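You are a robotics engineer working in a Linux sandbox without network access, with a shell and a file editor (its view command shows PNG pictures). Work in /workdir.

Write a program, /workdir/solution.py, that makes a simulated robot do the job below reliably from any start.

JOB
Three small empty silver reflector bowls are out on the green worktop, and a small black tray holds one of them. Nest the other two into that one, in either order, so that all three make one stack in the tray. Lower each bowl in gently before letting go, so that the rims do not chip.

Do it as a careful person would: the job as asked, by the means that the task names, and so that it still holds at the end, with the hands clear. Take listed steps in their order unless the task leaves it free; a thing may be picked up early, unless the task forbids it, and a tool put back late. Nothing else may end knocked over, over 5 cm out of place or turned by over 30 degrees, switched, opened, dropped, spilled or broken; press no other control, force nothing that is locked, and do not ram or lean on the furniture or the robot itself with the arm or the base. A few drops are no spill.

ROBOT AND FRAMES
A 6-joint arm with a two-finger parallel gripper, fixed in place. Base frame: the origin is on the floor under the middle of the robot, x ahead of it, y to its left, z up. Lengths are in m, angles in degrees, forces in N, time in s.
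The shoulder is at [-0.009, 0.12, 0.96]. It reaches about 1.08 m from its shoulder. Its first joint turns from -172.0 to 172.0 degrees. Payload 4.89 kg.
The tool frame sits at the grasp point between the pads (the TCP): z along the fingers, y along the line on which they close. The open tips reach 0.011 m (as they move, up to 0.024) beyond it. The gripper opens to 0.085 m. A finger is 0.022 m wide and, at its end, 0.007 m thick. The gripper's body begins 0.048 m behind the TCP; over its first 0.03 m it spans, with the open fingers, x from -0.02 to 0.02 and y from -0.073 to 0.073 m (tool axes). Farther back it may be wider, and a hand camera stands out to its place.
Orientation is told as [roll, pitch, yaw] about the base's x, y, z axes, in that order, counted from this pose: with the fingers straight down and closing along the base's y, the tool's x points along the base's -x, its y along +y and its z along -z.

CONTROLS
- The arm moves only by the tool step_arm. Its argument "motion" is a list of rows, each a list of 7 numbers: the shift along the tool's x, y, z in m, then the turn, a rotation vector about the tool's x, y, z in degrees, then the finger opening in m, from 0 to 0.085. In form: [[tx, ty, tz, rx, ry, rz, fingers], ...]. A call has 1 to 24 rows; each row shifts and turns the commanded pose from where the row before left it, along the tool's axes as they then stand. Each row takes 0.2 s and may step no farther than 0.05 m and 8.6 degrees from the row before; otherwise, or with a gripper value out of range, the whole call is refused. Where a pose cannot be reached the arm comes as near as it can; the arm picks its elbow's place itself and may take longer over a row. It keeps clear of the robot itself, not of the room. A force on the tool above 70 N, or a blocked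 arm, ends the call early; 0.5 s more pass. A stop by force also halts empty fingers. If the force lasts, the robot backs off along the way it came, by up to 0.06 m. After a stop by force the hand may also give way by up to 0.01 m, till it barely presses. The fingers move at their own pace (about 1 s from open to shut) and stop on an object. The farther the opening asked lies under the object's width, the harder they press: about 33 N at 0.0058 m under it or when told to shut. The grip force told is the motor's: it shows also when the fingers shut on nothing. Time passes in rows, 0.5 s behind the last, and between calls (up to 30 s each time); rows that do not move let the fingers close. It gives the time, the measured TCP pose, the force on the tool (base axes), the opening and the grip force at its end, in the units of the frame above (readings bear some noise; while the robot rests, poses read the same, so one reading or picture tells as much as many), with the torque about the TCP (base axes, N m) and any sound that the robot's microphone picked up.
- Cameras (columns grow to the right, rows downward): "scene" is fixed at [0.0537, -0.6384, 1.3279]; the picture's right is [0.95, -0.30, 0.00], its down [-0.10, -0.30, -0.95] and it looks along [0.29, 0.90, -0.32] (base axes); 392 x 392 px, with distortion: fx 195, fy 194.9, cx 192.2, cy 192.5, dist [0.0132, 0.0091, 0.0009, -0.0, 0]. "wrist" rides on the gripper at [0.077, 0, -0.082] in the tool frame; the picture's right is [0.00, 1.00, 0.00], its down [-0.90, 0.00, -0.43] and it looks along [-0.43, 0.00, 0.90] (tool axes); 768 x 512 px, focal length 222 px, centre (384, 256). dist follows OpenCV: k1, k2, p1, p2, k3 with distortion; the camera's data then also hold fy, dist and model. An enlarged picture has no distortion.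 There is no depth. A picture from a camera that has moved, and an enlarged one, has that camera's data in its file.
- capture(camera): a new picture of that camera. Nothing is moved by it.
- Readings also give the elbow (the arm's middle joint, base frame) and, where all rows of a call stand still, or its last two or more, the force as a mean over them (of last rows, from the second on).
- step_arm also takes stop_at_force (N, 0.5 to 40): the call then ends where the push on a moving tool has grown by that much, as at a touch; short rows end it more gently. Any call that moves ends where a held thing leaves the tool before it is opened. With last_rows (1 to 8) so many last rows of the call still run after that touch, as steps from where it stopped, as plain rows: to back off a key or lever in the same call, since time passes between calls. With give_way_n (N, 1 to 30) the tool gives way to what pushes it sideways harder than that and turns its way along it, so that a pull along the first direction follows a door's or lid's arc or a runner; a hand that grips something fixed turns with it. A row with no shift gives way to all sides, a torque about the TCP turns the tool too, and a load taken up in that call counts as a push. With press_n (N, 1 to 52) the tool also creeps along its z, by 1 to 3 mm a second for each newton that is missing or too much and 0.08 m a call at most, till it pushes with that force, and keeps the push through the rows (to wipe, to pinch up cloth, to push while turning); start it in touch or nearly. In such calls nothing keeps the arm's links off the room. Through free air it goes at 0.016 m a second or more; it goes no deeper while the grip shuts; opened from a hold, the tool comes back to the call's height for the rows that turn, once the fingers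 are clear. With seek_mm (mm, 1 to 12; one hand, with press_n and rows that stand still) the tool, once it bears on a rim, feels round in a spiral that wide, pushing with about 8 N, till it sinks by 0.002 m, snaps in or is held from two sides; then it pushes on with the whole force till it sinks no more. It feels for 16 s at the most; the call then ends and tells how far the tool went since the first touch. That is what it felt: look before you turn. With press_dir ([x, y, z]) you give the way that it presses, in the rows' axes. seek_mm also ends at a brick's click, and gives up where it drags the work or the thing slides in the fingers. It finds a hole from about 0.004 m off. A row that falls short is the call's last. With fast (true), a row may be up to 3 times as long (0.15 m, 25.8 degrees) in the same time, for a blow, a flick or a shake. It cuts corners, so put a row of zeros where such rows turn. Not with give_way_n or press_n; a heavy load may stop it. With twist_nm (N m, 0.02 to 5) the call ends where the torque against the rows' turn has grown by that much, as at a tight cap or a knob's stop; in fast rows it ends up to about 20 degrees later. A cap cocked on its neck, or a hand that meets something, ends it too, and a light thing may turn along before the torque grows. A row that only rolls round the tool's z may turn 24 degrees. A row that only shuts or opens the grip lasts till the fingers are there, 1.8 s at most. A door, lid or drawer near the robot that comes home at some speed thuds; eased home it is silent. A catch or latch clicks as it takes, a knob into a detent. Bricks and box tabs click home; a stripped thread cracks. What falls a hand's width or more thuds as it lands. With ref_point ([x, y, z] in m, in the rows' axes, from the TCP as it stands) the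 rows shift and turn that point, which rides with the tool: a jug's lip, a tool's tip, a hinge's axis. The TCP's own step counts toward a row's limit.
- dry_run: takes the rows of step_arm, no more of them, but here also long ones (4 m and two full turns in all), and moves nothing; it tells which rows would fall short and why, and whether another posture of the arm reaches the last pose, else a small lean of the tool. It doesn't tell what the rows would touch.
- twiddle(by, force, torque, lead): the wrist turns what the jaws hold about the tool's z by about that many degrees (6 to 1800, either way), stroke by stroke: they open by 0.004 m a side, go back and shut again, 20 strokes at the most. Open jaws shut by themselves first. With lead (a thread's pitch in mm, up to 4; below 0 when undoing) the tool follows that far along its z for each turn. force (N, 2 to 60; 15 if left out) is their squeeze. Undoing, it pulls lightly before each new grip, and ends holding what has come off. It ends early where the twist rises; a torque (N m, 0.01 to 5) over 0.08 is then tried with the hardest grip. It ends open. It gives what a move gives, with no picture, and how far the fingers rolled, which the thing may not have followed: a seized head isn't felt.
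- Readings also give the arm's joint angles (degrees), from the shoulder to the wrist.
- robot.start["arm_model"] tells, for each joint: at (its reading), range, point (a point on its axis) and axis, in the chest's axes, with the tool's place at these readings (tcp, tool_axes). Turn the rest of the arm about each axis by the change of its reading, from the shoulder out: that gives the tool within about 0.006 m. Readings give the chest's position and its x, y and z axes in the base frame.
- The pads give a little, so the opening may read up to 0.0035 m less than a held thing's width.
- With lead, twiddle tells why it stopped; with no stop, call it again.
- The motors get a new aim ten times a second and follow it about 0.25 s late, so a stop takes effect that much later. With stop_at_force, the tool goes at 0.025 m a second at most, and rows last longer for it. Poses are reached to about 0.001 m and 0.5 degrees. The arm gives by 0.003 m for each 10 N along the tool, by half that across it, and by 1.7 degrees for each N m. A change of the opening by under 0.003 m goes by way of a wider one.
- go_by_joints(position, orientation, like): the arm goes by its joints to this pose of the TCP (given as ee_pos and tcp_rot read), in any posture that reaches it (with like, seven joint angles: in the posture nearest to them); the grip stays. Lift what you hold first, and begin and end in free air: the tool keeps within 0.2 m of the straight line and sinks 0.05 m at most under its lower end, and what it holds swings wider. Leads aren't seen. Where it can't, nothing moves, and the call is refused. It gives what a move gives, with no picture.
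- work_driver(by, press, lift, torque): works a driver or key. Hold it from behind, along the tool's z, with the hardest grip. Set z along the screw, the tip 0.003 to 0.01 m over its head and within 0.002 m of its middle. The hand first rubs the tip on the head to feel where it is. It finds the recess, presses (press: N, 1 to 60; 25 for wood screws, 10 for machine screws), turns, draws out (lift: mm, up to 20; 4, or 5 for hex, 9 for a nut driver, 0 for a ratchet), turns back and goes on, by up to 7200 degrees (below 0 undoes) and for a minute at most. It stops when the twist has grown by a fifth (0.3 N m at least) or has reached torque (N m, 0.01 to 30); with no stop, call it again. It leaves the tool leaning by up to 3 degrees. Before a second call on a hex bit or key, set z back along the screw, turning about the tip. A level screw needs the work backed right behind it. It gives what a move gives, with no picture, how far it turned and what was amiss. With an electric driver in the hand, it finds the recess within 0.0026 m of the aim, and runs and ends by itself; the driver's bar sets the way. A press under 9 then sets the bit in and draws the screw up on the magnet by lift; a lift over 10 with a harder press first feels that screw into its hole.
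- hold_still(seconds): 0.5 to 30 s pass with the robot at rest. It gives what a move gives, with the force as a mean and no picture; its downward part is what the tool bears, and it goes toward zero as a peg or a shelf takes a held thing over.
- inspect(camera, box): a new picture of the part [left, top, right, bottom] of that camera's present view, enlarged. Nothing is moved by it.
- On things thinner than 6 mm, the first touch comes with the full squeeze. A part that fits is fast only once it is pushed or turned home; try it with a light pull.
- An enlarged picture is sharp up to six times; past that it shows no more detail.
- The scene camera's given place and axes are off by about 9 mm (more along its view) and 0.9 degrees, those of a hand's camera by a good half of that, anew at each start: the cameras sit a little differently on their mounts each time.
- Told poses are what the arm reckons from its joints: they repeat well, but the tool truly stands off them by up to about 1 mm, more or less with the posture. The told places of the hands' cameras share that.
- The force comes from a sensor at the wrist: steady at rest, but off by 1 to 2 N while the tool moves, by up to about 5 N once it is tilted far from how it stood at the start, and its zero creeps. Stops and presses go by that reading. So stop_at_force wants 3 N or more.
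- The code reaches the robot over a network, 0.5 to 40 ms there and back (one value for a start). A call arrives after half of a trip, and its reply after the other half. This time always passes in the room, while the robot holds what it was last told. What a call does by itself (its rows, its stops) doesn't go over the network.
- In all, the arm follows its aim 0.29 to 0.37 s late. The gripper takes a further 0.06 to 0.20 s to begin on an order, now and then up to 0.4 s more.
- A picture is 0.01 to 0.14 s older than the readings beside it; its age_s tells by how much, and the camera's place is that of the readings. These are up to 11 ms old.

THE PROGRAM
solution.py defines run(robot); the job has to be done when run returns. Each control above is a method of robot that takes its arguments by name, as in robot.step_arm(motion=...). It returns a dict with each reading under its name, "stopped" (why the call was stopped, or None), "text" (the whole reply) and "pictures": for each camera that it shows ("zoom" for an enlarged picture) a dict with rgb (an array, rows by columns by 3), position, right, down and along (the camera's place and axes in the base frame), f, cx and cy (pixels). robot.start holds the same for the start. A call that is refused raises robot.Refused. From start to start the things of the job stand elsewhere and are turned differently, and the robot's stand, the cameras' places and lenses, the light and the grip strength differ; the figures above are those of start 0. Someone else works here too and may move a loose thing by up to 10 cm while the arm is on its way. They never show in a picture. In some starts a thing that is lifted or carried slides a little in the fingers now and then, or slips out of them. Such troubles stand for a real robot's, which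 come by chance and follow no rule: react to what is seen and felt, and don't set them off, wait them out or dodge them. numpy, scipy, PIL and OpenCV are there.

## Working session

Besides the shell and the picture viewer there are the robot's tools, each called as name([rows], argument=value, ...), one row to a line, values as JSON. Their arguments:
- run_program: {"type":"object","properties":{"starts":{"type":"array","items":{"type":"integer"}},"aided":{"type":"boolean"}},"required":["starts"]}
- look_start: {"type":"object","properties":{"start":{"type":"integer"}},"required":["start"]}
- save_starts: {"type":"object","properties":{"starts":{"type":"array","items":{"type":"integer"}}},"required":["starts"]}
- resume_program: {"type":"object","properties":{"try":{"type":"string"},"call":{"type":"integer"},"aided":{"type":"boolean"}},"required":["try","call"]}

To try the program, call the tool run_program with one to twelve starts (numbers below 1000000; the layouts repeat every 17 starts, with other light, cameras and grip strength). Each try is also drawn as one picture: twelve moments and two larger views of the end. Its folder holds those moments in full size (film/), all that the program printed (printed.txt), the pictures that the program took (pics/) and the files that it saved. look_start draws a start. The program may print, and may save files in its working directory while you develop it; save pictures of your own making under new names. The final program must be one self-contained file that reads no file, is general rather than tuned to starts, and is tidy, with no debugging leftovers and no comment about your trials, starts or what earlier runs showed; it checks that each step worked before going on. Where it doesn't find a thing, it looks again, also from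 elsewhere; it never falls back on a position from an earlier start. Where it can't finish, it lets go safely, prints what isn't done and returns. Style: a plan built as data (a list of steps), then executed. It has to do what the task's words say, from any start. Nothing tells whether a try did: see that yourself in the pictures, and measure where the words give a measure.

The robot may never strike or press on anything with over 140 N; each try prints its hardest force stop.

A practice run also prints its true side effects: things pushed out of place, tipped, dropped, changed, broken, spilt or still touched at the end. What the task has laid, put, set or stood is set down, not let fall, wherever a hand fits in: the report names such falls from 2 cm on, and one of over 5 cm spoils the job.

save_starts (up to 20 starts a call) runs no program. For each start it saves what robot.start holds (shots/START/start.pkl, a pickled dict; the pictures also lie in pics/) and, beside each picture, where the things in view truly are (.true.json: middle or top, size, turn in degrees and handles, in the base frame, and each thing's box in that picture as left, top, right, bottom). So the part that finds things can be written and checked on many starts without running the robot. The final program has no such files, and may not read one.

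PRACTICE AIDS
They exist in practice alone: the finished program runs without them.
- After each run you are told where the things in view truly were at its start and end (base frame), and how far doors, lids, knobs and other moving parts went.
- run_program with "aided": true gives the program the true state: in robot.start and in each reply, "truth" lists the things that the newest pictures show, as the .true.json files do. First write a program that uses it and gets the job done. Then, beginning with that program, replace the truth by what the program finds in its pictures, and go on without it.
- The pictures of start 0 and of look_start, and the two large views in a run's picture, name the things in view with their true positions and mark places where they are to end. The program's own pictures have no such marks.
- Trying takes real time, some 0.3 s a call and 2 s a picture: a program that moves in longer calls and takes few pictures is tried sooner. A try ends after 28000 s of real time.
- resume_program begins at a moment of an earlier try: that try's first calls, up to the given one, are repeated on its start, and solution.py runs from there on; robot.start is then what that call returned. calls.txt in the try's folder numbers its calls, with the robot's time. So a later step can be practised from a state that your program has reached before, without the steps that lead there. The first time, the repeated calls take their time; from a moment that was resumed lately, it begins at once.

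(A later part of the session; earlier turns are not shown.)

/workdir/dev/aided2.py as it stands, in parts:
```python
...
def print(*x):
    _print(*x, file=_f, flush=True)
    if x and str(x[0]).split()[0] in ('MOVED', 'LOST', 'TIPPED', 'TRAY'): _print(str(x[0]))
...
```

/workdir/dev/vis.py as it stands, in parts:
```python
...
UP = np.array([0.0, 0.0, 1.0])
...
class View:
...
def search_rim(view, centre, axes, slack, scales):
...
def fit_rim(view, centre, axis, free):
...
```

View /workdir/dev/m.png

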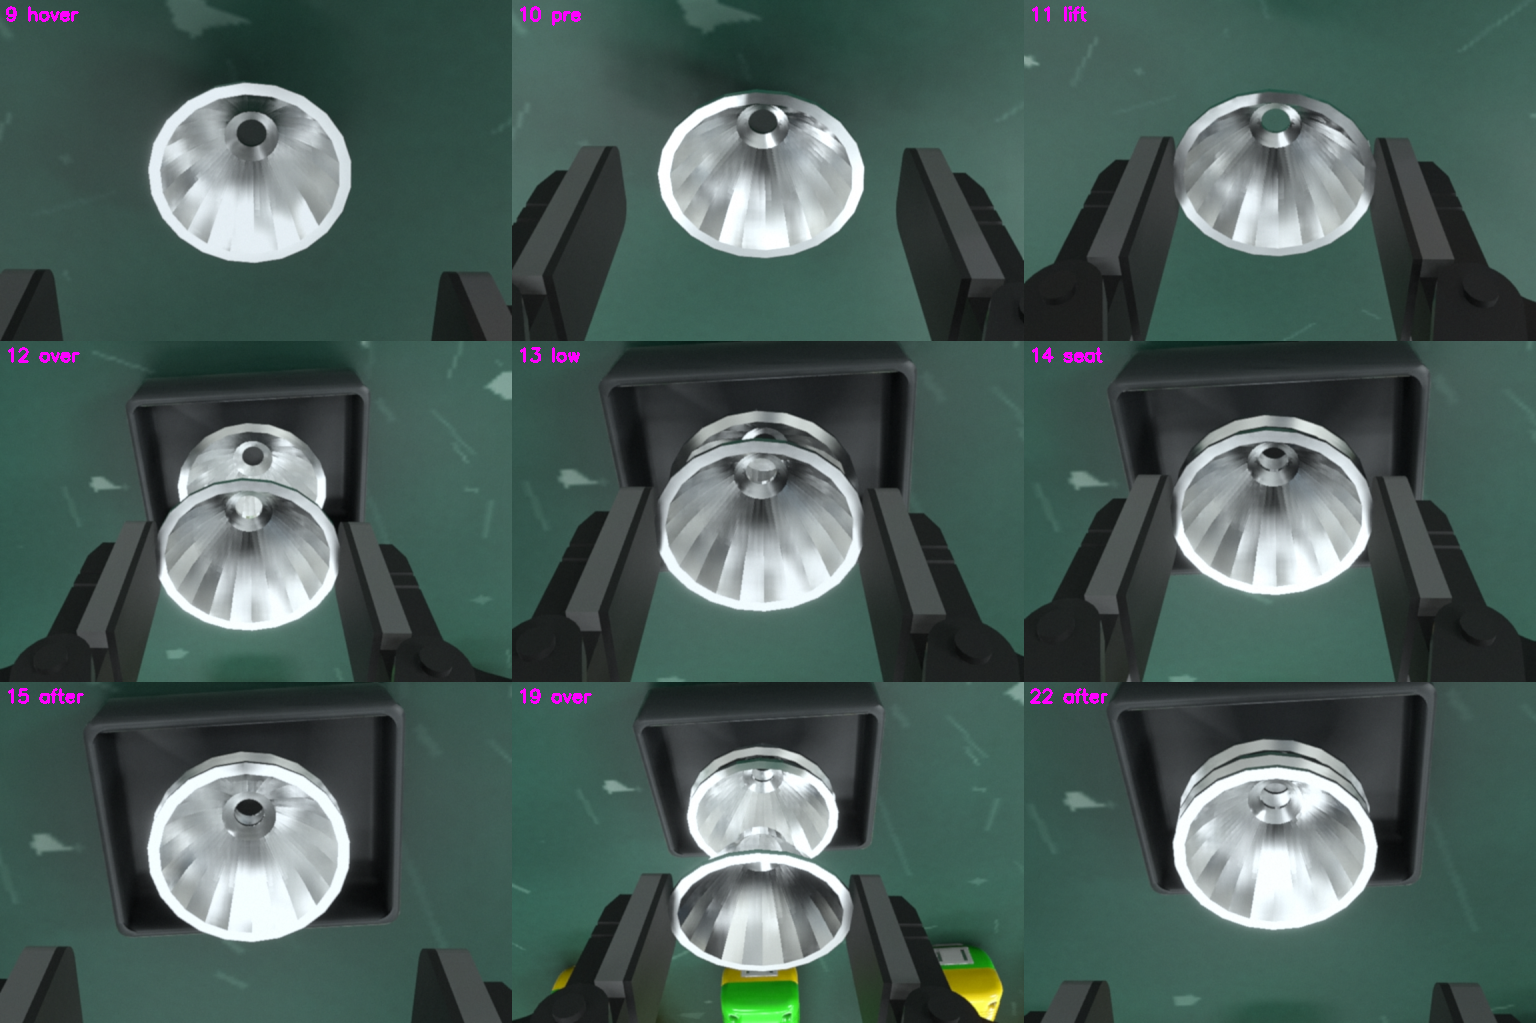

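```bash
cd /workdir && cat > dev/t5.py <<'EOF'
import pickle, glob, sys, time, re
exec(open('dev/vis.py').read())
from scipy.spatial.transform import Rotation as Rot
np.set_printoptions(precision=1, suppress=True, linewidth=200)
DOWN = np.diag([-1.0, 1.0, -1.0])
def rpy2R(rpy): return Rot.from_euler('xyz', rpy, degrees=True).as_matrix() @ DOWN
def tip_reach(gap): return 0.0107 - 0.0434 + np.sqrt(0.0571**2 - (0.0371 - (0.085 - gap) / 2)**2)
mounts=pickle.load(open('dev/mounts.pkl','rb'))
hold=np.array([0,0,tip_reach(.046)-.0045])
for s in range(0,24):
    L=pickle.load(open(glob.glob(f'runs/00[56]_start{s}/log.pkl')[0],'rb'))
    out=[]
    for e in L:
        if e['tag'] in ('lift','over','low','seat'):
            R=rpy2R(e['tcp_rot']); p=np.array(e['ee_pos']); v=View(e['pic'],mounts[s])
            t0=time.process_time()
            sc,c,ax=search_rim(v,p+R@hold,[UP],0.004,np.arange(0.97,1.04,0.015))[0]
            c,ax,q,ed=fit_rim(v,c,ax,True)
            tt=min([t for t in e['truth'] if t['name']=='reflector'],key=lambda t:np.linalg.norm(np.array(t['centre'])+.013*UP-c))
            out.append('%s %.2f %.2f %s t%.1f/%d'%(e['tag'][:2],sc,q,(R.T@(c-p)-hold)*1000,np.degrees(np.arccos(ax[2])),tt['tilt']))
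        if e['tag']=='after':
            v=View(e['pic'],mounts[s])
            tt=max([t for t in e['truth'] if t['name']=='reflector'],key=lambda t:t['centre'][2]); b=np.array(tt['centre'])+.013*UP
            sc,c,ax=search_rim(v,b,[UP],0.015,np.arange(0.91,1.1,0.015))[0]
            c,ax,q,ed=fit_rim(v,c,ax,True)
            out.append('AF %.2f %.2f %s t%.1f/%d'%(sc,q,(c-b)*1000,np.degrees(np.arccos(ax[2])),tt['tilt']))
    print(s,' | '.join(out[:5])); print('  ',' | '.join(out[5:]))
print(time.process_time()-t0)
EOF
python3 dev/t5.py
```

```text
0 li 0.69 0.81 [ 0.2  0.8 -1.4] t0.4/0 | ov 0.70 0.74 [ 0.5  0.9 -1.3] t0.2/0 | lo 0.71 0.80 [ 0.3  0.9 -1.2] t0.3/0 | se 0.74 0.82 [ 0.4  1.1 -1.5] t0.3/0 | AF 0.84 0.92 [0.1 1.  1.5] t0.5/0
   li 0.70 0.80 [-0.9  1.  -1.5] t1.2/1 | ov 0.70 0.78 [-0.8  0.9 -1.4] t1.0/1 | lo 0.74 0.83 [-0.9  1.  -1.3] t1.0/1 | se 0.74 0.80 [-0.6  1.  -1.3] t1.0/1 | AF 0.84 0.91 [-0.9  1.2  0.8] t0.5/0
1 li 0.73 0.89 [1.6 0.6 0.8] t0.2/0 | ov 0.84 0.87 [1.6 0.9 0.5] t0.3/0 | lo 0.83 0.87 [2.  0.6 0.4] t0.3/0 | se 0.86 0.88 [1.8 0.6 0.2] t0.2/0 | AF 0.84 0.90 [-0.5 -0.9  0.7] t0.1/0
   li 0.75 0.81 [1.2 0.9 0.3] t0.2/0 | ov 0.78 0.80 [1.2 0.6 0.1] t0.1/0 | lo 0.80 0.82 [1.2 0.6 0.2] t0.2/0 | se 0.77 0.80 [ 1.   0.6 -0.1] t0.1/0 | AF 0.80 0.90 [ 0.1 -0.4  0. ] t0.1/0
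2 li 0.74 0.79 [-0.2 -0.7  1.1] t0.3/0 | ov 0.71 0.79 [ 1.3 -0.5  0.6] t2.7/3 | lo 0.72 0.83 [ 1.1 -0.8  0.5] t2.7/3 | se 0.71 0.82 [ 1.2 -0.4  0.8] t2.6/3 | AF 0.86 0.95 [1.1 0.4 0.3] t0.1/0
   li 0.79 0.93 [-1.7 -0.7  1.5] t0.2/0 | ov 0.69 0.72 [-1.2 -0.7  1. ] t1.0/0 | lo 0.66 0.68 [-1.3 -0.7  1.1] t0.4/0 | se 0.68 0.67 [-1.5 -0.7  1. ] t0.4/0 | AF 0.89 0.96 [ 0.8  0.3 -0.3] t0.1/0
3 li 0.78 0.90 [-1.9 -0.1 -1.8] t0.6/0 | ov 0.76 0.82 [-2.  -0.2 -1.8] t0.4/0 | lo 0.78 0.87 [-1.9 -0.  -2.1] t0.4/0 | se 0.82 0.89 [-2. -0. -2.] t0.4/0 | AF 0.87 0.94 [1.2 0.5 2.3] t0.7/0
   li 0.83 0.97 [-0.9 -0.2 -1.2] t0.3/0 | ov 0.89 0.96 [-1.1 -0.2 -1.2] t0.6/1 | lo 0.87 0.94 [-1.1 -0.2 -1.4] t0.6/1 | se 0.90 0.96 [-1.  -0.1 -1.1] t0.6/1 | AF 0.87 0.95 [ 0.4 -0.6  1.5] t0.2/0
4 li 0.76 0.84 [0.9 0.  0.6] t0.3/0 | ov 0.76 0.85 [ 0.7 -0.1  0.3] t0.2/0 | lo 0.79 0.87 [ 0.7 -0.1  0.3] t0.3/0 | se 0.77 0.87 [0.3 0.1 0.3] t0.3/0 | AF 0.84 0.95 [ 1.  -0.8 -0.1] t0.2/0
   li 0.74 0.82 [-0.6 -0.   0.9] t0.1/0 | ov 0.73 0.70 [-0.6 -0.1  0.7] t0.1/0 | lo 0.68 0.72 [-0.6  0.   0.5] t0.2/0 | se 0.71 0.72 [-0.5  0.   0.7] t0.2/0 | AF 0.85 0.93 [ 0.4 -0.6  0.3] t0.1/0
5 li 0.68 0.65 [0.1 0.5 0.7] t0.6/1 | ov 0.71 0.68 [0.5 0.6 0.7] t1.4/1 | lo 0.68 0.69 [0.  0.4 0.7] t0.8/1 | se 0.68 0.64 [0.3 0.5 0.6] t0.8/1 | AF 0.89 0.95 [-0.4  0.4  0.2] t0.3/0
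   li 0.66 0.75 [ 0.4  0.4 -0.2] t0.2/0 | ov 0.68 0.65 [ 1.1  0.8 -0.6] t1.2/0 | lo 0.63 0.64 [ 0.5  0.7 -0.3] t1.3/0 | se 0.65 0.60 [ 0.5  0.5 -0.4] t1.3/0 | AF 0.90 0.97 [-0.6 -0.2  0.2] t0.6/0
6 li 0.75 0.86 [-0.6  0.8  1.5] t0.1/0 | ov 0.78 0.87 [-0.5  0.9  1.6] t0.2/0 | lo 0.77 0.88 [-0.5  0.8  1.1] t0.1/0 | se 0.79 0.89 [-0.5  0.8  1.3] t0.1/0 | AF 0.85 0.93 [-0.9  1.3 -0.5] t0.1/0
   li 0.78 0.88 [0.3 0.5 1.1] t0.5/0 | ov 0.70 0.82 [0.8 0.8 0.9] t0.4/0 | lo 0.75 0.81 [0.5 0.7 0.8] t0.4/0 | se 0.71 0.79 [0.4 0.9 1. ] t0.4/0 | AF 0.76 0.80 [-0.8  1.4 -1.2] t0.1/0
7 li 0.74 0.85 [-0.2 -0.   0.5] t0.0/0 | ov 0.76 0.82 [ 0.1  0.1 -0.7] t0.7/1 | lo 0.76 0.78 [ 0.1 -0.3 -0.4] t0.7/1 | se 0.79 0.83 [-0.2 -0.  -0.9] t0.6/1 | AF 0.82 0.89 [0.2 0.2 0.8] t0.5/0
   li 0.75 0.83 [-0.6  0.   0.3] t0.3/0 | ov 0.76 0.85 [-0.5 -0.1  0.4] t0.4/0 | lo 0.81 0.85 [-0.4 -0.1  0.6] t0.4/0 | se 0.79 0.83 [-0.7  0.3  0.7] t0.5/0 | AF 0.83 0.90 [ 0.1 -0.6  0. ] t0.2/0
8 li 0.68 0.79 [-0.5 -0.8  0.7] t0.1/0 | ov 0.70 0.83 [-0.1 -0.4  0.6] t0.2/0 | lo 0.78 0.85 [-0.3 -0.7  0.5] t0.3/0 | se 0.76 0.85 [-0.2 -0.6  0.7] t0.2/0 | AF 0.86 0.93 [ 1.1 -0.4  0. ] t0.2/0
   li 0.85 0.91 [-1.  -0.5  0.4] t0.3/0 | ov 0.80 0.91 [-1.  -0.6  0.6] t0.1/0 | lo 0.83 0.91 [-0.8 -0.6  0.6] t0.1/0 | se 0.85 0.91 [-0.8 -0.7  0.7] t0.2/0 | AF 0.87 0.94 [ 1.1 -0.7 -0.6] t0.2/0
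9 li 0.80 0.92 [0.2 0.3 0.9] t0.2/0 | ov 0.71 0.83 [0.  0.6 1.2] t0.1/0 | lo 0.71 0.83 [0.2 0.6 0.9] t0.2/0 | se 0.74 0.85 [0.4 0.4 0.9] t0.3/0 | AF 0.87 0.96 [ 0.5  1.  -0.3] t0.4/0
   li 0.75 0.87 [-1.   0.4 -0.8] t0.0/0 | ov 0.67 0.70 [-0.7  0.5 -0.7] t1.6/0 | lo 0.67 0.81 [-0.7  0.3 -0.8] t0.5/0 | se 0.65 0.75 [-0.8  0.6 -0.7] t0.3/0 | AF 0.86 0.93 [ 0.5  0.2 -0.1] t0.3/0
10 li 0.81 0.95 [-0.2  1.  -1.2] t0.2/0 | ov 0.74 0.82 [ 0.   0.9 -1.5] t0.9/1 | lo 0.75 0.87 [ 0.1  0.6 -1. ] t0.7/1 | se 0.76 0.82 [-0.2  0.7 -1.2] t0.7/1 | AF 0.87 0.97 [-0.6  0.5  1. ] t0.7/1
   li 0.76 0.85 [-1.7  0.5 -0.3] t0.2/0 | ov 0.75 0.83 [-1.6  0.2 -0.4] t0.3/0 | lo 0.75 0.83 [-1.5  0.7 -0.5] t0.3/0 | se 0.77 0.82 [-1.7  0.7 -0.5] t0.3/0 | AF 0.89 0.97 [-1.5  1.5  1.3] t0.5/0
11 li 0.73 0.83 [-0.1  0.2  1.3] t0.3/0 | ov 0.75 0.75 [-0.1  0.   1.2] t0.4/1 | lo 0.75 0.83 [0.1 0.1 1.3] t0.3/1 | se 0.73 0.81 [-0.3  0.   1.6] t0.3/1 | AF 0.86 0.92 [ 0.5 -0.5  0.5] t0.5/0
   li 0.76 0.83 [-1.6 -0.1  0.1] t0.2/0 | ov 0.76 0.78 [-1.3 -0.3  0.3] t0.4/0 | lo 0.74 0.83 [-1.5 -0.   0.5] t0.5/0 | se 0.75 0.80 [-1.6 -0.1 -0.1] t0.5/0 | AF 0.85 0.91 [0.7 0.5 0.9] t0.4/0
12 li 0.71 0.82 [-0.7 -0.2 -1. ] t0.6/1 | ov 0.74 0.78 [-0.9 -0.5 -0.8] t0.9/1 | lo 0.74 0.79 [-0.6 -0.3 -1.1] t0.9/1 | se 0.76 0.79 [-1.  -0.  -0.9] t0.9/1 | AF 0.81 0.90 [-0.   0.5  1.5] t0.1/0
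   li 0.68 0.77 [-0.4 -0.3  0.6] t0.6/1 | ov 0.74 0.78 [-0.5 -0.3  0.3] t0.6/0 | lo 0.77 0.81 [-0.6 -0.3  0.4] t0.7/1 | se 0.74 0.79 [-0.5 -0.   0.3] t0.6/1 | AF 0.79 0.88 [0.3 0.3 1.2] t0.7/1
13 li 0.78 0.86 [-0.3 -0.9  0. ] t0.2/0 | ov 0.81 0.88 [-0.2 -0.9  0.2] t0.2/0 | lo 0.82 0.87 [-0.3 -0.8  0.2] t0.2/0 | se 0.83 0.88 [-0.1 -1.2 -0. ] t0.1/0 | AF 0.86 0.92 [ 0.4 -1.   0.2] t0.4/1
   li 0.80 0.90 [-0.9 -1.1 -1.2] t0.1/0 | ov 0.78 0.94 [-0.5 -0.7 -2.6] t1.6/2 | lo 0.82 0.94 [-0.3 -0.7 -2.2] t1.5/2 | se 0.77 0.94 [-0.5 -1.  -2.8] t1.2/1 | AF 0.84 0.91 [ 0.3 -0.8  0.9] t1.4/1
14 li 0.71 0.85 [ 1.  -0.6  0.8] t0.5/0 | ov 0.76 0.76 [ 1.1 -0.6  0.7] t0.6/0 | lo 0.72 0.78 [ 0.8 -0.5  0.7] t0.4/0 | se 0.75 0.74 [ 1.2 -0.5  1. ] t0.2/0 | AF 0.87 0.94 [ 0.5 -0.7  0.4] t0.4/0
   li 0.79 0.90 [ 0.3 -0.4  0.4] t0.2/0 | ov 0.80 0.89 [-0.  -0.8  0. ] t0.0/0 | lo 0.78 0.90 [ 0.3 -0.3  0.4] t0.1/0 | se 0.81 0.90 [-0.1 -0.6  0. ] t0.0/0 | AF 0.83 0.93 [ 0.2 -1.  -0.4] t0.3/0
15 li 0.74 0.86 [-0.9  0.1 -0.1] t0.6/0 | ov 0.82 0.89 [-0.6  0.1  0. ] t0.7/1 | lo 0.83 0.94 [-0.6  0.5 -0.1] t0.7/1 | se 0.84 0.91 [-0.6  0.1  0.1] t0.7/1 | AF 0.83 0.91 [ 0.1 -0.2  0.3] t0.8/1
   li 0.80 0.90 [0.6 0.1 0. ] t0.4/0 | ov 0.77 0.86 [0.4 0.2 0. ] t0.8/1 | lo 0.81 0.88 [0.5 0.2 0.4] t0.8/1 | se 0.82 0.87 [ 0.7  0.2 -0.1] t0.8/1 | AF 0.80 0.88 [0.1 0.5 0. ] t0.9/1
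16 li 0.79 0.91 [ 0.   0.4 -0.1] t0.8/1 | ov 0.84 0.93 [ 0.3  0.6 -0.2] t0.6/0 | lo 0.84 0.93 [-0.1  0.9 -0.2] t0.6/0 | se 0.85 0.94 [-0.1  0.3  0. ] t0.6/0 | AF 0.86 0.92 [-0.8 -0.4  0.5] t0.4/0
   li 0.73 0.83 [1.2 0.7 0. ] t0.5/0 | ov 0.74 0.81 [ 1.6  0.5 -0.4] t0.7/0 | lo 0.76 0.83 [ 1.6  0.3 -0.1] t0.7/0 | se 0.77 0.84 [ 1.3  0.5 -0.1] t0.7/0 | AF 0.82 0.90 [ 0.2 -0.3 -0.2] t0.4/0
17 li 0.66 0.75 [-1.  -0.2 -2.4] t0.2/0 | ov 0.72 0.81 [-1.1 -0.5 -1.8] t0.2/0 | lo 0.74 0.83 [-0.7 -0.3 -1.9] t0.1/0 | se 0.77 0.85 [-1.  -0.5 -1.7] t0.1/0 | AF 0.84 0.90 [ 0.6 -1.   2.3] t0.1/0
   li 0.82 0.89 [-1.6 -0.9 -0.9] t0.2/0 | ov 0.84 0.91 [-1.6 -0.1 -1.1] t0.3/0 | lo 0.86 0.91 [-1.9 -0.3 -1.1] t0.3/0 | se 0.86 0.90 [-1.5 -0.3 -1.3] t0.3/0 | AF 0.83 0.90 [ 0.8 -0.6  1.6] t0.2/0
18 li 0.74 0.87 [ 0.3  0.1 -0.8] t0.7/0 | ov 0.82 0.88 [ 0.6  0.  -1.5] t1.3/1 | lo 0.83 0.88 [ 0.4  0.1 -1.3] t1.3/1 | se 0.82 0.89 [ 0.2 -0.3 -0.9] t1.3/1 | AF 0.85 0.92 [-0.1 -0.5  2.2] t0.4/0
   li 0.74 0.82 [-0.7  0.1 -0.6] t0.4/0 | ov 0.77 0.87 [-0.7 -0.3 -0.8] t0.3/0 | lo 0.77 0.86 [-0.8  0.  -0.7] t0.3/0 | se 0.76 0.84 [-0.8 -0.2 -0.8] t0.3/0 | AF 0.86 0.92 [-1.   0.2  2.3] t0.2/0
19 li 0.79 0.89 [-1.4 -0.3 -0.7] t1.0/1 | ov 0.91 0.94 [-1.3 -0.5 -0.4] t1.0/1 | lo 0.92 0.94 [-1.5 -0.6 -0.5] t1.0/1 | se 0.91 0.95 [-1.4 -0.5 -0.7] t1.0/1 | AF 0.87 0.93 [0.5 0.2 1.4] t1.4/1
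   li 0.85 0.92 [-1.  -0.8 -0.5] t0.1/0 | ov 0.81 0.85 [-2.2 -0.6 -0.8] t0.2/1 | lo 0.84 0.88 [-2.  -0.2 -0.7] t0.2/1 | se 0.82 0.85 [-2.4 -0.5 -0.7] t0.1/1 | AF 0.83 0.90 [ 0.2 -0.   0.6] t0.2/0
20 li 0.79 0.94 [-0.4 -0.9  0.3] t0.1/1 | ov 0.80 0.87 [-0.4 -0.6  0.4] t0.5/1 | lo 0.80 0.92 [-0.2 -0.8  0.1] t0.4/1 | se 0.83 0.93 [ 0.1 -0.6  0.1] t0.4/1 | AF 0.83 0.91 [ 0.  -0.4 -0.6] t0.5/1
   li 0.76 0.92 [-0.4 -1.  -1.4] t1.5/1 | ov 0.85 0.96 [-0.4 -0.9 -1. ] t1.9/2 | lo 0.83 0.95 [-0.3 -0.8 -1.6] t1.8/2 | se 0.84 0.95 [-0.3 -0.8 -1.3] t1.8/2 | AF 0.86 0.93 [-0.4 -0.8  0.4] t1.6/2
21 li 0.77 0.85 [-1.2 -0.4 -0.6] t0.3/0 | ov 0.91 0.93 [-1.7 -0.4 -0.4] t0.2/0 | lo 0.91 0.93 [-1.3 -0.6 -0. ] t0.2/0 | se 0.90 0.92 [-1.2 -0.6 -0.1] t0.2/0 | AF 0.81 0.88 [ 0.4 -0.1  0.8] t0.2/0
   li 0.73 0.84 [-1.  -0.1  0.2] t0.7/0 | ov 0.79 0.80 [-0.6 -0.3  0.3] t0.4/0 | lo 0.79 0.84 [-0.7 -0.6  0.3] t0.6/0 | se 0.78 0.86 [-0.6 -0.7  0.5] t0.6/0 | AF 0.84 0.91 [ 0.6  0.1 -0.1] t0.6/0
22 li 0.85 0.90 [-0.7 -0.4 -1.5] t0.8/1 | ov 0.80 0.89 [-1.  -0.4 -1.2] t0.7/1 | lo 0.85 0.89 [-1.1 -0.5 -1.4] t0.8/1 | se 0.84 0.90 [-0.6 -0.3 -1.5] t0.8/1 | AF 0.88 0.97 [0.5 0.1 1. ] t0.5/0
   li 0.73 0.83 [-0.5 -0.1 -0.5] t0.5/0 | ov 0.74 0.77 [-0.4 -0.1 -1. ] t0.4/0 | lo 0.75 0.83 [-0.6 -0.1 -0.8] t0.3/0 | se 0.76 0.82 [-0.3 -0.3 -0.7] t0.3/0 | AF 0.89 0.98 [-0.1 -0.2  1.2] t0.2/0
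23 li 0.81 0.88 [-0.3 -0.4  0.6] t0.1/0 | ov 0.74 0.81 [-0.2 -0.4  0.3] t0.4/0 | lo 0.79 0.88 [-0.4 -0.2  0.5] t0.2/0 | se 0.78 0.86 [-0.5 -0.4  0.3] t0.2/0 | AF 0.83 0.93 [ 0.5 -0.7  0.7] t0.2/0
   li 0.86 0.92 [-0.7 -0.4  0.2] t0.6/0 | ov 0.66 0.68 [ 1.7 -0.3 -1.1] t1.1/2 | lo 0.66 0.72 [ 1.6 -0.5 -1.1] t0.7/2 | se 0.70 0.71 [ 1.8 -0.4 -1.7] t0.8/2 | AF 0.74 0.78 [0.1 0.2 0.7] t0.8/1
0.1823976000000016
```

```bash
cd /workdir && cat > dev/main.py <<'EOF'
"""Nest two reflector bowls into the one that stands in the black tray.

The hand camera finds each bowl by its flat, round rim. A bowl is gripped across the rim with
the very fingertips, so that they stay above the rim of the bowl that takes it, and it is lowered
until the wrist feels it sit. Every step checks its own result; after a setback the hand is
emptied safely and the plan is taken up again from a fresh look at the tray.
"""
from collections import namedtuple
from itertools import product

import cv2
import numpy as np
from scipy.optimize import least_squares
from scipy.spatial.transform import Rotation

UP = np.array([0.0, 0.0, 1.0])
FINGERS_DOWN = np.diag([-1.0, 1.0, -1.0])

BOWLS = 3
BOWL_HEIGHT = 0.026
RIM_OUTER = 0.02285
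RIM_INNER = 0.02025
NEST_PITCH = 0.0069                 # how much higher a nested bowl's rim lies
TRAY_FLOOR = 0.004
USUAL_BENCH = 0.75                  # aims the first looks, until the worktop is measured
CLUTTER_HEIGHT = 0.06               # allowed for other things that lie on the worktop

GAP_OPEN = 0.062
GAP_RELEASE = 0.056
GAP_GRIP = 0.040
GAP_HOLDING = (0.0413, 0.049)
FINGERTIP = 0.0215                  # beyond the TCP, with a rim between the pads
HOLD = np.array([0.0, 0.0, FINGERTIP - 0.0045])
HAND_OUTLINE = np.array(
    [[x, side * (GAP_OPEN / 2 + y), FINGERTIP] for x in (-0.015, -0.005, 0.005, 0.015)
     for y in (0.0, 0.007, 0.014) for side in (-1, 1)]
    + [[x, y, -0.04] for x in (-0.02, 0.02) for y in (-0.07, 0.0, 0.07)]
    + [[0.1, 0.0, -0.07], [0.045, 0.0, -0.11], [-0.045, 0.0, -0.11]])

UPRIGHT = 7.0                       # degrees of tilt that still count as standing
TOUCH = 3.0                         # N
MAX_SETBACKS = 12

Rim = namedtuple("Rim", "centre axis in_tray")
Step = namedtuple("Step", "goal action skip_from")


class Setback(Exception):
    """A step did not have the result that it should have."""


# ---------------------------------------------------------------- geometry

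def unit(vector):
    return vector / np.linalg.norm(vector, axis=-1, keepdims=True)


def turn(rotvec):
    return cv2.Rodrigues(np.asarray(rotvec, float))[0]


def spin(degrees):
    return turn(np.radians(degrees) * UP)


def wrap(degrees):
    return (degrees + 180) % 360 - 180


def angle_between(a, b):
    return np.degrees(np.arccos(np.clip(unit(a) @ unit(b), -1, 1)))


def azimuth(vector):
    return np.degrees(np.arctan2(vector[..., 1], vector[..., 0]))


def apart(a, b):
    """The distance of two points as seen from above."""
    return np.linalg.norm((a - b)[..., :2], axis=-1)


def at_height(point, height):
    return np.array([point[0], point[1], height])


def frame_of(axis):
    """The shortest turn that takes the vertical to this axis."""
    side = np.cross(UP, axis)
    size = np.linalg.norm(side)
    return turn(side / size * np.arctan2(size, axis[2])) if size > 1e-9 else np.eye(3)


def hand_rotation(yaw, lean=0.0, roll=0.0):
    """The tool's axes; with a positive lean the fingers point along the yaw, away from the camera."""
    return Rotation.from_euler("xyz", [roll, -lean, yaw], degrees=True).as_matrix() @ FINGERS_DOWN


def yaw_of(rot):
    return azimuth((frame_of(-rot[:, 2]).T @ rot @ FINGERS_DOWN)[:, 0])


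def circle(count):
    angles = np.linspace(0, 2 * np.pi, count, endpoint=False)
    return np.stack([np.cos(angles), np.sin(angles), np.zeros(count)], -1)


def square_grid(half_width, cell):
    steps = np.arange(-int(half_width / cell), int(half_width / cell) + 1) * cell
    x, y = np.meshgrid(steps, steps)
    return np.stack([x, y, np.zeros_like(x)], -1)


RIM_POINTS = np.concatenate([circle(100) * RIM_OUTER, circle(100) * RIM_INNER])
TILTED_AXES = [np.sin(tilt) * side + np.cos(tilt) * UP
               for tilt, count in zip(np.radians([14, 28, 43, 58, 72]), (8, 14, 20, 28, 28)) for side in circle(count)]


# ---------------------------------------------------------------- pictures

class View:
    """A picture of the hand camera; mount is the shift and turn of the camera from its told place."""

    def __init__(self, picture, mount):
        self.picture = picture
        self.rgb = picture["rgb"]
        self.f = picture["f"]
        self.middle = np.array([picture["cx"], picture["cy"]]) - 0.5
        self.size = np.array(self.rgb.shape[1::-1])
        told = np.array([picture["right"], picture["down"], picture["along"]]).T
        self.pos = picture["position"] + told @ mount[:3]
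        self.axes = told @ turn(mount[3:])

    def project(self, points):
        local = (points - self.pos) @ self.axes
        return self.middle + self.f * local[..., :2] / np.maximum(local[..., 2:], 1e-3)

    def pixel_size(self, point):
        return max((point - self.pos) @ self.axes[:, 2], 1e-3) / self.f

    def shows(self, points):
        pixels = self.project(points)
        return ((pixels > 2) & (pixels < self.size - 3)).all(-1)

    def sample(self, image, pixels):
        x, y = (np.atleast_2d(np.float32(np.clip(pixels[..., k], -1, self.size[k]))) for k in (0, 1))
        values = cv2.remap(np.float32(image), x, y, cv2.INTER_LINEAR, borderMode=cv2.BORDER_REPLICATE)
        return values.reshape(pixels.shape[:-1] + image.shape[2:])

    def lookup(self, mask, points):
        """The mask's value where each point appears, and 0 outside the picture."""
        return self.sample(mask, self.project(points)) * self.shows(points)


class Colours:
    """What a picture's pixels show, by their colour."""

    def __init__(self, view):
        self.view = view
        image = cv2.GaussianBlur(np.float32(view.rgb), (0, 0), 1.0) + 4
        red, green, blue = cv2.split(image)
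        low, high = image.min(2), image.max(2)
        worktop = (green > 1.12 * red) & (green > blue) & (green < 1.6 * blue) & (2 * green > 1.14 * (red + blue))
        level = np.median(green[worktop] if worktop.any() else green)
        patch = np.ones((7, 7), np.uint8)
        self.worktop = cv2.morphologyEx(np.uint8(worktop), cv2.MORPH_CLOSE, patch)
        self.silver = (low > 1.25 * level) & (high - low < 0.2 * high)
        self.black = ~worktop & (high < 1.1 * level)
        self.clutter = cv2.morphologyEx(np.uint8(~worktop & (high - low > 0.45 * level)), cv2.MORPH_OPEN, patch)

    def silver_spots(self, middle, half_width):
        """Bowl-sized silver patches in the level plane through middle, the nearest to it first."""
        cell = 0.003
        grid = middle + square_grid(half_width, cell)
        silver = self.view.lookup(self.silver, grid)
        near, wide = (cv2.GaussianBlur(silver, (0, 0), sigma / cell) for sigma in (0.011, 0.035))
        contrast = near - wide
        peaks = (contrast == cv2.dilate(contrast, np.ones((15, 15)))) & (contrast > 0.25)
        return sorted(grid[peaks], key=lambda spot: apart(spot, middle))

    def tray_around(self, centre):
        """Whether the black tray, not the worktop, surrounds this rim."""
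        ring = centre + circle(60) * (RIM_OUTER + 0.005) - 0.006 * UP
        return np.mean(self.view.lookup(self.black, ring) - self.view.lookup(self.worktop, ring)) > 0.1


def ring_kernels(scale, cell):
    """Filters that answer to edges which run round a rim of this relative size."""
    grid = square_grid(RIM_OUTER * scale + 3 * cell, cell)
    radius, angle = np.linalg.norm(grid, axis=-1), np.radians(azimuth(grid))
    weight = sum(share * np.exp(-0.5 * ((radius - edge * scale) / (0.6 * cell)) ** 2)
                 for edge, share in ((RIM_OUTER, 1.0), (RIM_INNER, 0.6)))
    return [np.float32(weight / weight.sum() * wave(2 * angle)) for wave in (np.cos, np.sin)]


def match_rings(view, guess, axes, slack, depth_slack):
    """For each axis the best match of a rim near the guess, as (score, centre, axis), the best first."""
    cell = 0.0006
    spread = depth_slack / np.linalg.norm(guess - view.pos)
    scales = np.exp(np.linspace(-spread, spread, 2 * int(spread / 0.015) + 3))
    kernels = [ring_kernels(scale, cell) for scale in scales]
    tones = np.sqrt(np.float32(view.rgb) / 255 + 0.02)
    tones = cv2.GaussianBlur(tones, (0, 0), max(0.6, 0.5 * cell / view.pixel_size(guess)))
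    offsets = square_grid(RIM_OUTER * scales[-1] + slack + 4 * cell, cell)
    allowed = np.linalg.norm(offsets, axis=-1) <= slack
    matches = []
    for axis in axes:
        grid = guess + offsets @ frame_of(axis).T
        flat = view.sample(tones, view.project(grid))
        gx, gy = (cv2.Sobel(flat, cv2.CV_32F, *order) / 8 for order in ((1, 0), (0, 1)))
        power = (gx * gx + gy * gy).sum(2) + 0.02 ** 2
        fields = (gx * gx - gy * gy).sum(2) / power, 2 * (gx * gy).sum(2) / power
        scores = np.array([sum(cv2.filter2D(field, -1, kernel) for field, kernel in zip(fields, pair))[allowed]
                           for pair in kernels])
        size, place = np.unravel_index(scores.argmax(), scores.shape)
        matches.append((scores[size, place], view.pos + (grid[allowed][place] - view.pos) / scales[size], axis))
    return sorted(matches, key=lambda match: -match[0])


class Edges:
    """Where a picture shows the two edges of a rim, sought across their expected outline."""

    def __init__(self, view, centre, axis, reach):
        self.picture = view.picture
        self.pixel = view.pixel_size(centre)
        outline = RIM_POINTS @ frame_of(axis).T
        expected = view.project(centre + outline)
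        along = unit(view.project(centre + outline + 0.01 * np.cross(axis, outline)) - expected)
        self.across = along[:, ::-1] * [1, -1]
        span = max(reach / self.pixel, 1.5)
        steps = np.arange(-np.ceil(2 * span) - 2, np.ceil(2 * span) + 2.5) / 2
        image = cv2.GaussianBlur(np.float32(view.rgb), (0, 0), 0.8)
        profile = sum(view.sample(image, (expected + side * along)[:, None] + steps[:, None] * self.across[:, None])
                      for side in (-1.5, 0, 1.5)) / 3
        slope = np.linalg.norm(profile[:, 2:] - profile[:, :-2], axis=2)
        peak = (slope[:, 1:-1] >= slope[:, 2:]) & (slope[:, 1:-1] > slope[:, :-2])
        merit = peak * np.sqrt(slope[:, 1:-1]) * np.exp(-0.5 * (steps[2:-2] / span) ** 2)
        best = merit.argmax(1) + 1
        before, top, after = (slope[np.arange(len(best)), best + k] for k in (-1, 0, 1))
        shift = steps[best + 1] + 0.25 * (before - after) / np.minimum(before - 2 * top + after, -1e-6)
        self.weight = np.clip((top - 4) / 12, 0, 1) * (merit.max(1) > 0) * view.shows(centre + outline)
        self.found = expected + np.clip(shift, -span, span)[:, None] * self.across

    def misses(self, view, centre, axis):
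        """How far, in m, each found edge point lies off the outline of this rim."""
        expected = view.project(centre + RIM_POINTS @ frame_of(axis).T)
        return ((expected - self.found) * self.across).sum(1) * self.pixel

    def support(self, view, centre, axis):
        """The share of this rim's outline that the found edges bear out."""
        return np.mean(self.weight * (np.abs(self.misses(view, centre, axis)) < max(0.0003, 0.6 * self.pixel)))


def fit_rim(view, centre, axis):
    """Draws a rim onto the picture's edges; gives (support, centre, axis)."""
    for reach in (0.0012, 0.0007, 0.0005):
        edges, frame = Edges(view, centre, axis, reach), frame_of(axis)

        def pose(change):
            return centre + change[:3], frame @ unit(np.r_[change[3:] / RIM_OUTER, 1])

        fit = least_squares(lambda change: 1000 * np.r_[edges.weight * edges.misses(view, *pose(change)), 0.02 * change],
                            np.zeros(5), loss="cauchy", f_scale=250 * reach, x_scale=0.001, max_nfev=20)
        centre, axis = pose(fit.x)
    return edges.support(view, centre, axis), centre, axis


def find_rim(view, guess, axis, slack, depth_slack, any_tilt):
    """The (centre, axis) of a rim near the guess, or None. Other tilts are tried if this axis gives none."""
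    for axes in [[axis], TILTED_AXES] if any_tilt else [[axis]]:
        facing = [a for a in axes if angle_between(a, view.pos - guess) < 80]
        fits = [fit_rim(view, *match[1:]) for match in match_rings(view, guess, facing, slack, depth_slack)[:4]]
        for _, centre, found_axis in sorted(fits, key=lambda fit: -fit[0]):
            if match_rings(view, centre, [found_axis], 0.001, 0.0)[0][0] > 0.5:
                return centre, found_axis
    return None


def fit_mount(sightings, centre):
    """The camera's mount and a level rim's centre that explain all its sightings, and the worst one's error."""
    likely = np.array([0.008, 0.008, 0.012, 0.012, 0.012, 0.012])

    def misses(guess):
        return [edges.weight * edges.misses(View(edges.picture, guess[:6]), guess[6:], UP) for edges in sightings]

    best = np.r_[np.zeros(6), centre]
    for loss in ("linear", "cauchy"):
        best = least_squares(lambda guess: np.r_[np.concatenate(misses(guess)) / 0.0003, guess[:6] / likely],
                             best, loss=loss, x_scale=0.001).x
    return best[:6], best[6:], max(np.median(np.abs(miss)) for miss in misses(best))


# ---------------------------------------------------------------- the robot

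class Linkage:
    """The arm's kinematics, to tell beforehand which poses it can take."""

    def __init__(self, start):
        model, origin, chest = start["arm_model"], np.array(start["chest position"]), np.array(start["chest axes"])
        real = np.linalg.norm(model["axis"], axis=1) > 0.5
        self.points = origin + np.array(model["point"])[real] @ chest
        self.axes = np.array(model["axis"])[real] @ chest
        self.tcp = origin + np.array(model["tcp"]) @ chest
        self.tool = (np.array(model["tool_axes"]) @ chest).T
        low, high = (np.array(model["range"])[real] - np.array(model["at"])[real, None]).T
        self.low, self.high = np.radians(low + [5, 5, 16, 5, 5, 4]), np.radians(high - 4)

    def bearing(self, point):
        return azimuth(point - self.points[0])

    def swivel(self, pos, rot):
        """How far the hand is turned from facing straight outward."""
        return wrap(yaw_of(rot) - self.bearing(pos))

    def forward(self, angles):
        rot, shift, points, axes = np.eye(3), np.zeros(3), [], []
        for point, axis, angle in zip(self.points, self.axes, angles):
            points.append(rot @ point + shift)
            axes.append(rot @ axis)
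            joint = turn(axis * angle)
            shift, rot = shift + rot @ (point - joint @ point), rot @ joint
        return rot @ self.tcp + shift, rot @ self.tool, np.array(points), np.array(axes)

    def joints_for(self, pos, rot):
        """Where the joints stand with the tool in this pose, or None if it is out of reach."""
        angles = np.zeros(len(self.axes))
        angles[0] = np.radians(self.bearing(pos) - self.bearing(self.tcp))
        angles[-1] = np.radians(self.swivel(self.tcp, self.tool) - self.swivel(pos, rot))
        for _ in range(40):
            angles = np.clip(angles, self.low, self.high)
            tcp, tool, points, axes = self.forward(angles)
            error = np.r_[pos - tcp, 0.3 * cv2.Rodrigues(rot @ tool.T)[0].ravel()]
            if np.linalg.norm(error) < 3e-4:
                return points
            jacobian = np.r_[np.cross(axes, tcp - points).T, 0.3 * axes.T]
            change = np.linalg.solve(jacobian.T @ jacobian + 1e-4 * np.eye(len(angles)), jacobian.T @ error)
            angles = angles + change * min(1.0, 0.4 / np.abs(change).max())
        return None


class Arm:
    """Moves in the base frame. pos and rot are measured; aim_pos and aim_rot are what the rows go on from."""

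    def __init__(self, robot):
        self.robot = robot
        self.linkage = Linkage(robot.start)
        self.gap = GAP_OPEN
        self.read(robot.start)
        self.aim_pos, self.aim_rot = self.pos, self.rot

    def read(self, reply):
        self.pos = np.array(reply["ee_pos"], float)
        self.rot = Rotation.from_euler("xyz", reply["tcp_rot"], degrees=True).as_matrix() @ FINGERS_DOWN
        self.opening = reply["finger_gap"]

    @property
    def holding(self):
        return self.gap == GAP_GRIP and GAP_HOLDING[0] < self.opening < GAP_HOLDING[1]

    def way_to(self, pos, rot, step):
        """Poses along a straight line; the hand turns the way round that keeps its last joint in range."""
        ends = [(self.aim_pos, self.aim_rot), (pos, rot)]
        bearing = self.linkage.bearing(self.aim_pos)
        yaws = [bearing + wrap(self.linkage.bearing(p) - bearing) + self.linkage.swivel(p, r) for p, r in ends]
        backs = [spin(-yaw) @ -r[:, 2] for yaw, (_, r) in zip(yaws, ends)]
        angle = abs(yaws[1] - yaws[0]) + 1.2 * angle_between(*backs)
        count = int(max(np.linalg.norm(pos - self.aim_pos) / step, angle / 8)) + 1
        return [((1 - t) * self.aim_pos + t * pos,
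                 spin((1 - t) * yaws[0] + t * yaws[1]) @ frame_of(unit((1 - t) * backs[0] + t * backs[1])) @ FINGERS_DOWN)
                for t in np.arange(1, count + 1) / count]

    def move(self, pos, rot, step=0.04, touch=None):
        """Goes there by so much a row; False if a touch or anything else stopped it on the way."""
        way = self.way_to(pos, rot, step)
        guard = {"stop_at_force": touch} if touch else {}
        for first in range(0, len(way), 24):
            rows = []
            for next_pos, next_rot in way[first:first + 24]:
                shift = self.aim_rot.T @ (next_pos - self.aim_pos)
                twist = Rotation.from_matrix(self.aim_rot.T @ next_rot).as_rotvec()
                rows.append(np.r_[shift, np.degrees(twist), self.gap].tolist())
                self.aim_pos, self.aim_rot = next_pos, next_rot
            reply = self.robot.step_arm(motion=rows, **guard)
            self.read(reply)
            if reply["stopped"] or np.linalg.norm(self.pos - self.aim_pos) > 0.008:
                self.aim_pos, self.aim_rot = self.pos, self.rot
                return False
        return True

    def shift(self, by, step=0.02, touch=None):
        return self.move(self.aim_pos + by, self.aim_rot, step, touch)

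    def set_gap(self, gap):
        self.gap = gap
        self.read(self.robot.step_arm(motion=[[0, 0, 0, 0, 0, 0, gap]]))


class Camera:
    """The hand camera."""

    def __init__(self, robot, arm):
        self.robot, self.arm = robot, arm
        self.mount = np.zeros(6)
        self.first = robot.start["pictures"]["wrist"]
        self.place = arm.rot.T @ (self.first["position"] - arm.pos)
        self.directions = {name: arm.rot.T @ self.first[name] for name in ("right", "down", "along")}

    def overview(self):
        return Colours(View(self.robot.capture(camera="wrist")["pictures"]["wrist"], self.mount))

    def close_up(self, point, radius):
        """An enlarged view of what lies around the point, or None if that is out of sight."""
        directions = {name: self.arm.rot @ way for name, way in self.directions.items()}
        whole = View({**self.first, **directions, "position": self.arm.pos + self.arm.rot @ self.place}, self.mount)
        if not whole.shows(point):
            return None
        pixels = whole.project(point + radius * np.concatenate([circle(12), [UP / 2, -UP / 2]]))
        box = np.r_[np.maximum(pixels.min(0), 0), np.minimum(pixels.max(0) + 1, whole.size)]
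        return View(self.robot.inspect(camera="wrist", box=box.astype(int).tolist())["pictures"]["zoom"], self.mount)

    def sight(self, guess, axis=UP, slack=0.012, depth_slack=0.012, any_tilt=False):
        """The rim that a close-up shows near the guess, or None."""
        view = self.close_up(guess, RIM_OUTER + slack + 0.008)
        found = view and find_rim(view, guess, axis, slack, depth_slack, any_tilt)
        return found and Rim(*found, Colours(view).tray_around(found[0]))
EOF
cat > dev/t6.py <<'EOF'
import pickle, glob, sys, time
exec(open('dev/main.py').read())
np.set_printoptions(precision=3, suppress=True, linewidth=200)
mounts=pickle.load(open('dev/mounts.pkl','rb'))
def contrast(self, middle, half_width):
    cell = 0.003
    grid = middle + square_grid(half_width, cell)
    silver = self.view.lookup(self.silver, grid)
    near, wide = (cv2.GaussianBlur(silver, (0, 0), sigma / cell) for sigma in (0.011, 0.035))
    c = near - wide
    peaks = (c == cv2.dilate(c, np.ones((15, 15)))) & (c > 0.2)
    return grid[peaks], c[peaks]
def trayscore(self, centre):
    ring = centre + circle(60) * (RIM_OUTER + 0.005) - 0.006 * UP
    return np.mean(self.view.lookup(self.black, ring) - self.view.lookup(self.worktop, ring))
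for s in range(24):
    L=pickle.load(open(glob.glob(f'runs/00[56]_start{s}/log.pkl')[0],'rb'))
    out=[]
    for e in L[:2]:
        c=Colours(View(e['pic'],np.zeros(6))); B=[np.array(t['centre']) for t in e['truth'] if t['name']=='reflector']
        P,C=contrast(c,at_height(e['ee_pos'],0.776),0.4)
        good=[(round(float(k),2),int(1000*min(apart(p,b) for b in B))) for p,k in zip(P,C) if min(apart(p,b) for b in B)<0.04]
        bad=[(round(float(k),2),round(float(apart(p,np.array([.06,0,0]))),2)) for p,k in zip(P,C) if min(apart(p,b) for b in B)>=0.04]
        out.append(f'{len(B)} {good} bad {bad}')
    T={True:[],False:[]}
    for e in L:
        if e['tag'] in('survey','cal','hover','after'):
            v=View(e['pic'],mounts[s]); c=Colours(v)
            for t in e['truth']:
                b=np.array(t['centre'])+.013*UP
                if t['name']=='reflector' and v.shows(b+circle(8)*.03).all(): T[b[2]>.788].append(trayscore(c,b))
    print(s,' | '.join(out),'tray %.2f loose %.2f'%(min(T[True]),max(T[False])))
EOF
python3 dev/t6.py
```

```text
0 3 [(0.62, 7), (0.64, 9)] bad [(0.21, 0.68), (0.42, 1.1), (0.29, 1.07), (0.49, 1.01)] | 3 [(0.7, 17), (0.68, 13), (0.67, 2)] bad [(0.41, 1.02), (0.39, 1.07)] tray 0.62 loose -0.68
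1 3 [(0.67, 13), (0.66, 14), (0.41, 17)] bad [(0.55, 0.7), (0.52, 1.03)] | 3 [(0.69, 7), (0.66, 10), (0.65, 15)] bad [(0.22, 1.07), (0.33, 1.02), (0.5, 1.03)] tray 0.62 loose -0.40
2 3 [(0.64, 6), (0.68, 10)] bad [(0.57, 0.69), (0.49, 1.01)] | 3 [(0.69, 10), (0.7, 11), (0.7, 5)] bad [] tray 0.56 loose -0.54
3 3 [(0.7, 4), (0.69, 9), (0.68, 10)] bad [(0.53, 0.7)] | 3 [(0.67, 16), (0.69, 8)] bad [(0.48, 0.68)] tray 0.59 loose 0.01
4 3 [(0.67, 4), (0.69, 2)] bad [(0.49, 0.71), (0.5, 0.67)] | 3 [(0.69, 5), (0.69, 7), (0.69, 1)] bad [(0.48, 0.69)] tray 0.48 loose -0.63
5 3 [(0.66, 9), (0.68, 2), (0.68, 3)] bad [(0.51, 0.69), (0.32, 0.97)] | 3 [(0.65, 14), (0.68, 18), (0.68, 18)] bad [(0.48, 0.99)] tray 0.47 loose -0.66
6 2 [(0.66, 13), (0.69, 23)] bad [(0.57, 0.69), (0.51, 1.01)] | 3 [(0.7, 27), (0.69, 18), (0.69, 23)] bad [(0.55, 1.03)] tray 0.29 loose -0.59
7 3 [(0.6, 8), (0.69, 10), (0.7, 9)] bad [(0.51, 0.68), (0.51, 0.96), (0.34, 0.97)] | 3 [(0.69, 10), (0.68, 14), (0.65, 14)] bad [(0.45, 0.95), (0.25, 1.03), (0.49, 1.02), (0.51, 1.0), (0.22, 1.02)] tray 0.47 loose -0.05
8 3 [(0.63, 16), (0.65, 19), (0.68, 21)] bad [(0.52, 1.02)] | 3 [(0.65, 14), (0.65, 19), (0.67, 21)] bad [(0.42, 1.04), (0.31, 1.03)] tray 0.45 loose -0.62
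9 3 [(0.67, 13), (0.69, 24)] bad [(0.47, 1.06)] | 3 [(0.68, 11), (0.69, 13), (0.7, 12)] bad [(0.47, 1.04), (0.5, 0.69), (0.21, 1.06)] tray 0.48 loose -0.09
10 2 [(0.66, 17), (0.68, 18)] bad [(0.49, 0.69), (0.66, 1.05), (0.27, 1.15), (0.28, 1.02), (0.45, 0.96)] | 3 [(0.62, 5), (0.66, 4), (0.66, 14)] bad [(0.33, 0.93), (0.38, 0.95), (0.49, 0.98), (0.45, 0.95), (0.39, 1.0), (0.52, 1.21)] tray 0.58 loose -0.56
11 3 [(0.65, 5), (0.68, 11), (0.69, 13)] bad [(0.58, 0.69)] | 3 [(0.55, 13), (0.66, 16), (0.66, 8)] bad [(0.54, 0.99), (0.35, 1.02), (0.41, 1.01)] tray 0.65 loose -0.31
12 3 [(0.62, 14), (0.68, 21), (0.69, 18)] bad [(0.36, 0.68), (0.48, 1.01)] | 3 [(0.66, 14), (0.56, 17)] bad [(0.52, 1.01), (0.51, 1.04), (0.4, 1.03)] tray 0.62 loose -0.64
13 3 [(0.7, 11), (0.7, 16)] bad [(0.47, 0.68), (0.49, 0.66), (0.49, 1.08)] | 3 [(0.7, 16), (0.69, 11)] bad [(0.51, 0.69)] tray 0.60 loose -0.55
14 3 [(0.69, 15), (0.7, 14), (0.68, 13)] bad [(0.51, 0.71), (0.48, 0.67), (0.48, 1.07)] | 3 [(0.67, 14), (0.63, 8), (0.67, 7)] bad [(0.54, 0.69)] tray 0.47 loose -0.67
15 3 [(0.64, 12), (0.67, 16)] bad [(0.44, 1.0)] | 3 [(0.65, 10), (0.68, 14), (0.66, 14)] bad [(0.4, 1.0), (0.47, 1.04), (0.37, 1.02)] tray 0.57 loose -0.57
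16 3 [(0.63, 10), (0.69, 13), (0.69, 11)] bad [(0.49, 1.0)] | 3 [(0.68, 13), (0.69, 17), (0.68, 12)] bad [(0.37, 1.0), (0.5, 1.04), (0.37, 1.03)] tray 0.54 loose 0.08
17 3 [(0.65, 13), (0.7, 15)] bad [(0.5, 1.03)] | 3 [(0.69, 10), (0.7, 14), (0.7, 13)] bad [(0.27, 1.03)] tray 0.56 loose -0.51
18 3 [(0.65, 7), (0.66, 21)] bad [(0.52, 1.03)] | 3 [(0.69, 28), (0.67, 22), (0.63, 11)] bad [(0.31, 1.02), (0.45, 1.03)] tray 0.60 loose -0.38
19 3 [(0.62, 13), (0.68, 14)] bad [(0.5, 1.02)] | 3 [(0.69, 2), (0.7, 8), (0.7, 10)] bad [(0.33, 0.68), (0.24, 1.07), (0.2, 1.01), (0.47, 1.03)] tray 0.51 loose -0.40
20 3 [(0.69, 19), (0.68, 17), (0.67, 14)] bad [] | 3 [(0.67, 19), (0.68, 17)] bad [(0.28, 0.75), (0.36, 0.73), (0.57, 0.69)] tray 0.38 loose -0.34
21 3 [(0.67, 12), (0.7, 26)] bad [(0.31, 1.06)] | 3 [(0.69, 9), (0.69, 10), (0.69, 19)] bad [(0.5, 0.69)] tray 0.50 loose -0.48
22 3 [(0.66, 3), (0.62, 7), (0.67, 4)] bad [(0.37, 0.69), (0.2, 0.98)] | 3 [(0.64, 8), (0.65, 8), (0.66, 6)] bad [(0.54, 1.0), (0.52, 1.03), (0.51, 1.01)] tray 0.58 loose -0.38
23 2 [(0.66, 13), (0.7, 13)] bad [(0.5, 1.05), (0.47, 0.68), (0.48, 1.01)] | 3 [(0.69, 8), (0.7, 13), (0.26, 10)] bad [(0.45, 1.0)] tray 0.35 loose -0.33
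```

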